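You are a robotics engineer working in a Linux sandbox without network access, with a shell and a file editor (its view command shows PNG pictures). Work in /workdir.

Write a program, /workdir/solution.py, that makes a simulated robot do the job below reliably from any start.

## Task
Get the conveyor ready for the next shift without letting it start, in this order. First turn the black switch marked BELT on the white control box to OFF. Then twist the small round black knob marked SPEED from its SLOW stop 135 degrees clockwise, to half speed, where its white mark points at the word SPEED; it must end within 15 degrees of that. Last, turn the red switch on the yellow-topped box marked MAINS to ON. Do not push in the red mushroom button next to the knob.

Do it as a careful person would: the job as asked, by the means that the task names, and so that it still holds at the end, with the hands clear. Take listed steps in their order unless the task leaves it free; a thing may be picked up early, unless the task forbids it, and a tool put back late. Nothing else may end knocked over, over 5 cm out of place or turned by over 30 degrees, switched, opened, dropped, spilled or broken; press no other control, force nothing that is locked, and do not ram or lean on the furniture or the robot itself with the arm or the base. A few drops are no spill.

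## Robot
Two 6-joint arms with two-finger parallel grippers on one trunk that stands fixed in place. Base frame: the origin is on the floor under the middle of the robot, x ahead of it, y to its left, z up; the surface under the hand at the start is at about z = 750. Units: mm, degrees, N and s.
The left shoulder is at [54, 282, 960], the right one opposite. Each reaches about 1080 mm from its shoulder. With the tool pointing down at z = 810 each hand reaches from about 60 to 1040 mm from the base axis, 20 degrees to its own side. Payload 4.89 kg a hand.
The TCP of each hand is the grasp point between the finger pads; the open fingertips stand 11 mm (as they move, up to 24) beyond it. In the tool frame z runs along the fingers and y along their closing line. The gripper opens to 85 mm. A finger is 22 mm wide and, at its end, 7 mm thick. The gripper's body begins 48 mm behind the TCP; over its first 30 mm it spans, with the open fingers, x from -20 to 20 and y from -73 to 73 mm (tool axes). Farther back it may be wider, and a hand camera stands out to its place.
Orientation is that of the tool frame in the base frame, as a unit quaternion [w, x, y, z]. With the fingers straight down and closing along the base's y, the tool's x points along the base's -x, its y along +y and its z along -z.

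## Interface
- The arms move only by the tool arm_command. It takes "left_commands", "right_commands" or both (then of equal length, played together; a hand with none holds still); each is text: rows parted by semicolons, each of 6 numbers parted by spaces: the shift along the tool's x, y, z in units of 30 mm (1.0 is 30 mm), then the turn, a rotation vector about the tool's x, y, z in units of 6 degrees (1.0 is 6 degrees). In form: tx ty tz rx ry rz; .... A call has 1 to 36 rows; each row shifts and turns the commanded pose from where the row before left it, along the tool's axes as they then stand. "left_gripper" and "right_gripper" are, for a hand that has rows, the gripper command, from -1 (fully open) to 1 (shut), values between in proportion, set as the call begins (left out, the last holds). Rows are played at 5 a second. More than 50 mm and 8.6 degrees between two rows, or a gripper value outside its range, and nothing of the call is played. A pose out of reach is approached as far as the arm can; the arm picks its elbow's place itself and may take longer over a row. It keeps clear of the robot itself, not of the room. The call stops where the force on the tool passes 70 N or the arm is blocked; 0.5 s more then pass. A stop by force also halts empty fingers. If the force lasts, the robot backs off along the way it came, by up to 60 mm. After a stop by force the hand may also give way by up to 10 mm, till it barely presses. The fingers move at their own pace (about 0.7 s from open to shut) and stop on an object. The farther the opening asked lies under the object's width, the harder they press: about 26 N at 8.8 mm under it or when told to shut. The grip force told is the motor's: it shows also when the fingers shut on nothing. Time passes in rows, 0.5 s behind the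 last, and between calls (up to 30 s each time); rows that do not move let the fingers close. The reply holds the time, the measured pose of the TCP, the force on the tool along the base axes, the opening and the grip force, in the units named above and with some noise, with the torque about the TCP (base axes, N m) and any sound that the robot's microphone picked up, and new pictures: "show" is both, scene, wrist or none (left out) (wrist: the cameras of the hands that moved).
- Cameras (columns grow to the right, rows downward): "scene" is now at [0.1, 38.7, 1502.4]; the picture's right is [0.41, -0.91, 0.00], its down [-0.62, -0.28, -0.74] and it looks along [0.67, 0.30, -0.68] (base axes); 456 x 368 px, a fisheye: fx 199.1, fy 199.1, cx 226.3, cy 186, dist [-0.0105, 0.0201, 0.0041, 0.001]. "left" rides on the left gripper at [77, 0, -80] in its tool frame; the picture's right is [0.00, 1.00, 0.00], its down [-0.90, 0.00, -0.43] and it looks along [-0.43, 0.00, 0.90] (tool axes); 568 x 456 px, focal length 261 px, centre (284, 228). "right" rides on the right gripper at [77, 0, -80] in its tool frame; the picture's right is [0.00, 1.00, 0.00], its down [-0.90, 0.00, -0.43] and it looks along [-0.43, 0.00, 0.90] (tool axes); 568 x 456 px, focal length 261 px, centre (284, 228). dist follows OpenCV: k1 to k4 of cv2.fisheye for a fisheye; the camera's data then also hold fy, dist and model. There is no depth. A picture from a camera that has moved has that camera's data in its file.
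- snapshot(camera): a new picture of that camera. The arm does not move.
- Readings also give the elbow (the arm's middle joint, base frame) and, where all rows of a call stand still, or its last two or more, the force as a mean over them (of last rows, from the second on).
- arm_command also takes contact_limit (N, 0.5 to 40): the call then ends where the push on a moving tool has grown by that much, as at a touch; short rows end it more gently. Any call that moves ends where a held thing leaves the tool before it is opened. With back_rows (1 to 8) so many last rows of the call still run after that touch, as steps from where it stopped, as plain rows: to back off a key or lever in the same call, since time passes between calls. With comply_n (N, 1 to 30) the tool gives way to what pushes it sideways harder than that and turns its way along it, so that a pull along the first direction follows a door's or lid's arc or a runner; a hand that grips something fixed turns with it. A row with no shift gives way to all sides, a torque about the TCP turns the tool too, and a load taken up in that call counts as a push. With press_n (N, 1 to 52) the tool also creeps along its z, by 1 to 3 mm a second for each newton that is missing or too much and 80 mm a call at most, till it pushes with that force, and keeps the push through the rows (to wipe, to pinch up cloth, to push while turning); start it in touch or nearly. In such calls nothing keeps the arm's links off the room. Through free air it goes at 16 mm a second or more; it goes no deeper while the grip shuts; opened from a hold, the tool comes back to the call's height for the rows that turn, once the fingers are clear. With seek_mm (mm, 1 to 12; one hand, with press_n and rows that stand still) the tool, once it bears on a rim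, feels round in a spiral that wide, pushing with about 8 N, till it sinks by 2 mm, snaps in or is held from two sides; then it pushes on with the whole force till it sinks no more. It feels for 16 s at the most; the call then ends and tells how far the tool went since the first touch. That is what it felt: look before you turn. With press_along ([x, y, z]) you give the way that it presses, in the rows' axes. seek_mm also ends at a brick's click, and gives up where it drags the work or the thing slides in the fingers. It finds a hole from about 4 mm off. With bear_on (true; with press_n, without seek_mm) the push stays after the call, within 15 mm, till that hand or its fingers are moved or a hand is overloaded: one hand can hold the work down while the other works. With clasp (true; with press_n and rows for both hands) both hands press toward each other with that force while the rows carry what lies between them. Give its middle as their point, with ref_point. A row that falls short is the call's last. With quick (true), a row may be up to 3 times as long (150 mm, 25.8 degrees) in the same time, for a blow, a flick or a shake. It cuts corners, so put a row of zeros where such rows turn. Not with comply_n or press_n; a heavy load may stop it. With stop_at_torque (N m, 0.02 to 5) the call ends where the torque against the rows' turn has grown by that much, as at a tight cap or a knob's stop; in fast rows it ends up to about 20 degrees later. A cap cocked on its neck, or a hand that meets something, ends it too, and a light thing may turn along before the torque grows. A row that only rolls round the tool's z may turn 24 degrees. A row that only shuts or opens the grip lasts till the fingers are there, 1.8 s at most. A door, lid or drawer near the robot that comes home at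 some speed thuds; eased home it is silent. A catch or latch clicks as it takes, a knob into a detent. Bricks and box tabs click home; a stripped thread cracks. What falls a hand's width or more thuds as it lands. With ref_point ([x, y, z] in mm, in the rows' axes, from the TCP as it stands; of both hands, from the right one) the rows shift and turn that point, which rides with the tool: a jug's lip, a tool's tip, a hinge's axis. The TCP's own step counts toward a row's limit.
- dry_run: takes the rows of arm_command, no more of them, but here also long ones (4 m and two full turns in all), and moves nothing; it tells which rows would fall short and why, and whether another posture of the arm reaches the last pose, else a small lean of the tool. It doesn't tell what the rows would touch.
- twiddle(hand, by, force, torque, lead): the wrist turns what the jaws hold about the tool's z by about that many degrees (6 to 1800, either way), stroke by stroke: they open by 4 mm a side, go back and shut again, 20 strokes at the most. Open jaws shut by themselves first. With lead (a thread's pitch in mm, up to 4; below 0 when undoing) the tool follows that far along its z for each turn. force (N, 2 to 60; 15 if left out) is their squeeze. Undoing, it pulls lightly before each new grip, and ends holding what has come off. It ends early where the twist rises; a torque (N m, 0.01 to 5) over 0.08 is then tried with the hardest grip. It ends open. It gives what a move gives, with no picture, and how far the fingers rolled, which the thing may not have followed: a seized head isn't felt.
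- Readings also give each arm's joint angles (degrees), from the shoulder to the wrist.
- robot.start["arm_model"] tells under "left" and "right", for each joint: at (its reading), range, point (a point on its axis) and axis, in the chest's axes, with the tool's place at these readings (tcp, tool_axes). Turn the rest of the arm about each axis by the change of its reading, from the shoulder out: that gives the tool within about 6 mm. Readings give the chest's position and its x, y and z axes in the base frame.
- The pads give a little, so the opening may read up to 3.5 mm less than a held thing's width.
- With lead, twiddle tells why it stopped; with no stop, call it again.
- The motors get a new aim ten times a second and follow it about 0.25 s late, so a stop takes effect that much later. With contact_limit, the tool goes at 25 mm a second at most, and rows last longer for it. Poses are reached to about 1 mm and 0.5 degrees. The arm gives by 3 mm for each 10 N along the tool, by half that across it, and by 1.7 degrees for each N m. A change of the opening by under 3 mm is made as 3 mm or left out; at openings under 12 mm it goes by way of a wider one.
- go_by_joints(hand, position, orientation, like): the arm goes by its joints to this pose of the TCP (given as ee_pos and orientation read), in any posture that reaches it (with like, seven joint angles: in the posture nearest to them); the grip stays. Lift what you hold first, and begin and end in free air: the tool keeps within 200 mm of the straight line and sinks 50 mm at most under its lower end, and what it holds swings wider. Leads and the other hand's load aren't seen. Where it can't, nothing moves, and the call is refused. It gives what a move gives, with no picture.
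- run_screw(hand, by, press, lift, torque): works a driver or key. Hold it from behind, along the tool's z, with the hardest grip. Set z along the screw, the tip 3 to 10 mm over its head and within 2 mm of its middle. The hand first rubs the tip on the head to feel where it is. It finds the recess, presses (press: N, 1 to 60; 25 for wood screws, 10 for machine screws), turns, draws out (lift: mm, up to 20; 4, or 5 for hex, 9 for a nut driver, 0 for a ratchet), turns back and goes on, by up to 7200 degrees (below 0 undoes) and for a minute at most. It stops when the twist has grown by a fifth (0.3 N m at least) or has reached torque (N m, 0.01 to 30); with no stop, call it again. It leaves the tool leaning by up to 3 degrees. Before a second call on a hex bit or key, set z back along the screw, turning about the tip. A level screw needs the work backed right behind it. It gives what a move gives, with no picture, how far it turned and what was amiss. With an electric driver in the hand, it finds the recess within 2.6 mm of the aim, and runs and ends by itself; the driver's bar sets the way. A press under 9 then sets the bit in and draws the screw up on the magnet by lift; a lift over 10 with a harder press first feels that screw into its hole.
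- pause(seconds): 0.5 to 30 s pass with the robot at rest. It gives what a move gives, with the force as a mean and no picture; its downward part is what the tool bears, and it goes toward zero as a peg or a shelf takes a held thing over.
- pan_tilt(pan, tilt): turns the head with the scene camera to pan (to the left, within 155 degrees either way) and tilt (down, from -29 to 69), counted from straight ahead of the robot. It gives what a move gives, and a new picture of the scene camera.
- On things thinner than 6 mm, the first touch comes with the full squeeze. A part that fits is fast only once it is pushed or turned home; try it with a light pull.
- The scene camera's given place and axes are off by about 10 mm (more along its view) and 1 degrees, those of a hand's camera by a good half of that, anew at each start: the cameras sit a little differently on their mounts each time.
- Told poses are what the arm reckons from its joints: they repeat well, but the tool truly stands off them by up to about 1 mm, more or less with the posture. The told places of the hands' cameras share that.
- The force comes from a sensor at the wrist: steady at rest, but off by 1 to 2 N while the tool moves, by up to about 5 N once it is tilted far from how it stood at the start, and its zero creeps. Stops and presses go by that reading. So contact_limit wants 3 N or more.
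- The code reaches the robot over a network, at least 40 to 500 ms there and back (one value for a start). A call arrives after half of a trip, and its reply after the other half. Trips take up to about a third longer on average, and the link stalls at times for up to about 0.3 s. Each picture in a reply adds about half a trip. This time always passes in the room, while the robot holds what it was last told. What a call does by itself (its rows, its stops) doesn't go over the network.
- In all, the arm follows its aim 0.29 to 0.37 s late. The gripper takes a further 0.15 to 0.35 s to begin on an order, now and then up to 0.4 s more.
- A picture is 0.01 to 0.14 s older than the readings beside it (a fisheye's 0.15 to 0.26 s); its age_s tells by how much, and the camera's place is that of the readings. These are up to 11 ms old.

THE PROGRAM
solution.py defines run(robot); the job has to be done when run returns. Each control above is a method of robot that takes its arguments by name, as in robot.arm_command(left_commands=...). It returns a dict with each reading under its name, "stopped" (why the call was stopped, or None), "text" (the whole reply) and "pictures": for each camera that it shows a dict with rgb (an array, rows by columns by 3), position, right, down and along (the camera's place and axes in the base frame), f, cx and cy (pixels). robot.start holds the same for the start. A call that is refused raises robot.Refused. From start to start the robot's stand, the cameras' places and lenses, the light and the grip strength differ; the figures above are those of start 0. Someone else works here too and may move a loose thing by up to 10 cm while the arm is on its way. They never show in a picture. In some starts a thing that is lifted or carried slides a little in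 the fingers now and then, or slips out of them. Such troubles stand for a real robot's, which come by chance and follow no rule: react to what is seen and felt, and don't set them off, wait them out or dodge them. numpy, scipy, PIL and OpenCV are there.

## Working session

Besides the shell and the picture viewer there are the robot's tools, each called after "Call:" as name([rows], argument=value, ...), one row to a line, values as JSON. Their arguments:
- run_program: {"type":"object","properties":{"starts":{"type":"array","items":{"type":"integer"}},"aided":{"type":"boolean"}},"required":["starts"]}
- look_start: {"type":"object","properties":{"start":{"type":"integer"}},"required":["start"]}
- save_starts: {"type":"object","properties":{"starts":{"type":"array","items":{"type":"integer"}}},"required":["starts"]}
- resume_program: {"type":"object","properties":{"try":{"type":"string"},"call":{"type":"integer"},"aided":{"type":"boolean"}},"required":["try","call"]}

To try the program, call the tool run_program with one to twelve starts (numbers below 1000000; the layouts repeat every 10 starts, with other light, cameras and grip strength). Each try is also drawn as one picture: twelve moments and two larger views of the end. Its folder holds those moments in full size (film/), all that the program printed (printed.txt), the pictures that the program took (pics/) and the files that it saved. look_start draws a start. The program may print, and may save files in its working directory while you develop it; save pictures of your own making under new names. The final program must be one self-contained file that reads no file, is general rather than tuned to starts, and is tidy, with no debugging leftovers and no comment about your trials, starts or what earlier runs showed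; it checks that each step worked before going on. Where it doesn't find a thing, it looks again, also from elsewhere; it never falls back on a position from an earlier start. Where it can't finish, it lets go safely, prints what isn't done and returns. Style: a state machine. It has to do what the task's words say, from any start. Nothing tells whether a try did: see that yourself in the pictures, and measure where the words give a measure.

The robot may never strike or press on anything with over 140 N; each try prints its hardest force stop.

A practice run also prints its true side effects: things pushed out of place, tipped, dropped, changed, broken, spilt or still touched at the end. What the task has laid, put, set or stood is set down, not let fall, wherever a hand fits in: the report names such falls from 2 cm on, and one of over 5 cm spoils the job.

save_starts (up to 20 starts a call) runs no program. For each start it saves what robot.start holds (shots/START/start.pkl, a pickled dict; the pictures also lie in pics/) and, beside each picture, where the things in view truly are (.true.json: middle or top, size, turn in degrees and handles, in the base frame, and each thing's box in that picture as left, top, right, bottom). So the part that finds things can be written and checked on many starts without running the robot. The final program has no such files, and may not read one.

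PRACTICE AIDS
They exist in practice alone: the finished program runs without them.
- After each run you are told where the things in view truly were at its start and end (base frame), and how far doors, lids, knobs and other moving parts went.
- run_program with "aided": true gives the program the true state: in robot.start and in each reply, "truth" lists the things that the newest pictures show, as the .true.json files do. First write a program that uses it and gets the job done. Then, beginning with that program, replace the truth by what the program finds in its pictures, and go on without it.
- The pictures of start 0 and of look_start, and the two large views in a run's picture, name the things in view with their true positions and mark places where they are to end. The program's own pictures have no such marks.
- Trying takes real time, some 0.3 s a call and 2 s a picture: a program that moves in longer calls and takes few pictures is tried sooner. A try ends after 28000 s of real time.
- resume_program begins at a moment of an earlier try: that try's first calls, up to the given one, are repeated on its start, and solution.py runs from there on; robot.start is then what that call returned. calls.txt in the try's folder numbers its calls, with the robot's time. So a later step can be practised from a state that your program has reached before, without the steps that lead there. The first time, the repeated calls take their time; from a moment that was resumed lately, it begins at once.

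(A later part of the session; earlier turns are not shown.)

```bash
cd /workdir && wc -l solution.py && python3 -m py_compile solution.py && echo compiles && ls runs | tail -12 && ls runs/010_start24097
```

```text
623 solution.py
compiles
009_start232
009_start236
010_start1876
010_start24097
010_start31424
010_start413769
010_start48310
010_start5563
010_start662305
010_start7351
010_start80538
010_start90212
calls.txt
film
film.png
pics
printed.txt
solution.py
```

View /workdir/runs/010_start24097/film.png

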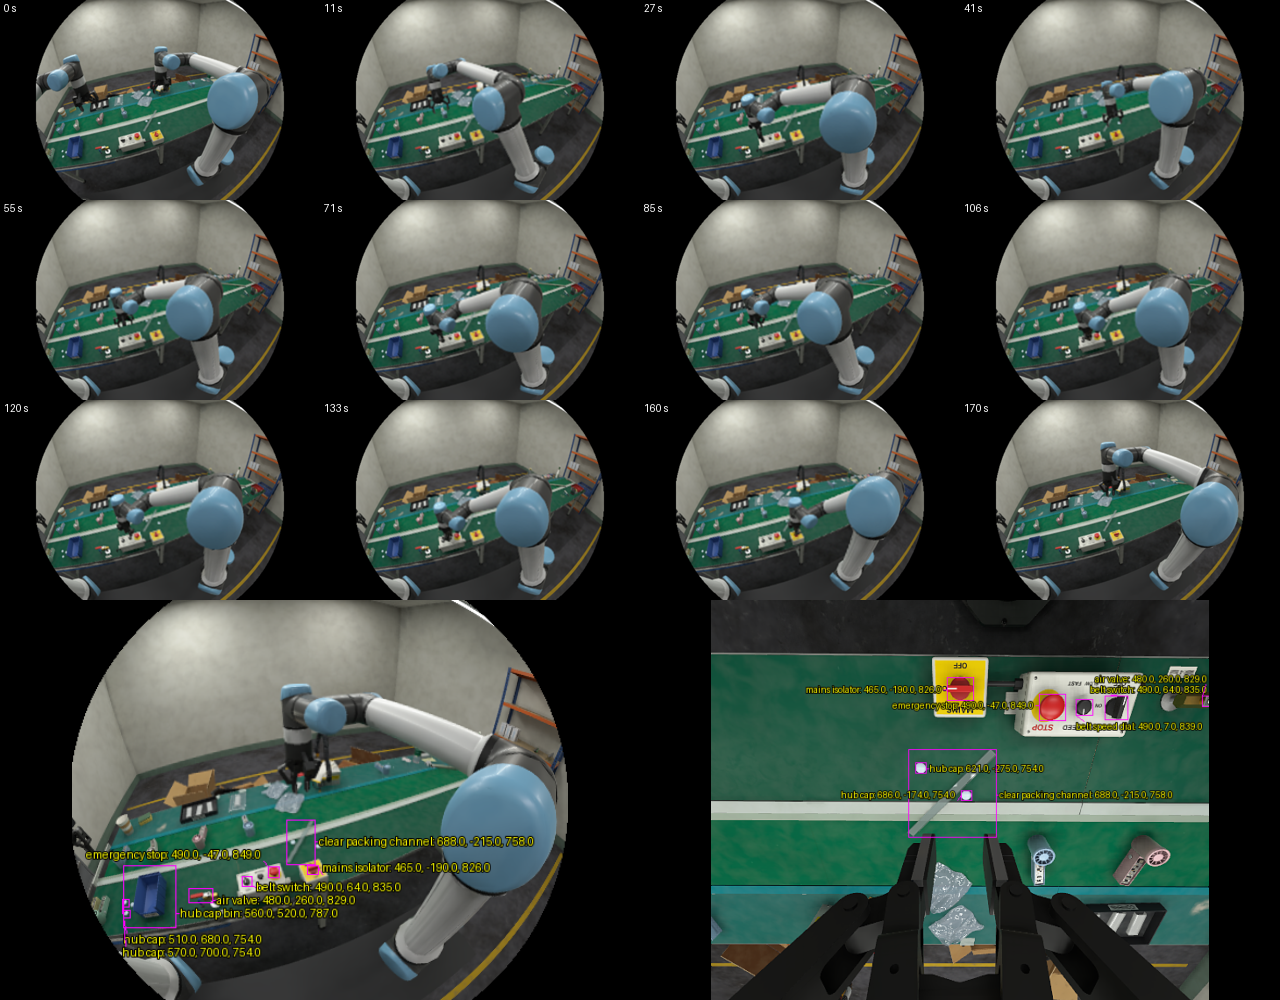

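```bash
cd /workdir && cmp solution.py runs/010_start24097/solution.py && echo "same as last tried"; for d in runs/010_*; do echo "$d: $(tail -1 $d/printed.txt)"; done
```

```text
same as last tried
runs/010_start1876: MAINS: points at ON, 0.4 degrees from its goal
runs/010_start24097: MAINS: points at ON, 0.3 degrees from its goal
runs/010_start31424: MAINS: points at ON, 0.5 degrees from its goal
runs/010_start413769: MAINS: points at ON, 0.3 degrees from its goal
runs/010_start48310: MAINS: points at ON, 0.1 degrees from its goal
runs/010_start5563: MAINS: points at ON, 0.1 degrees from its goal
runs/010_start662305: MAINS: points at ON, 0.1 degrees from its goal
runs/010_start7351: MAINS: points at ON, 0.1 degrees from its goal
runs/010_start80538: MAINS: points at ON, 0.5 degrees from its goal
runs/010_start90212: MAINS: points at ON, 0.3 degrees from its goal
```

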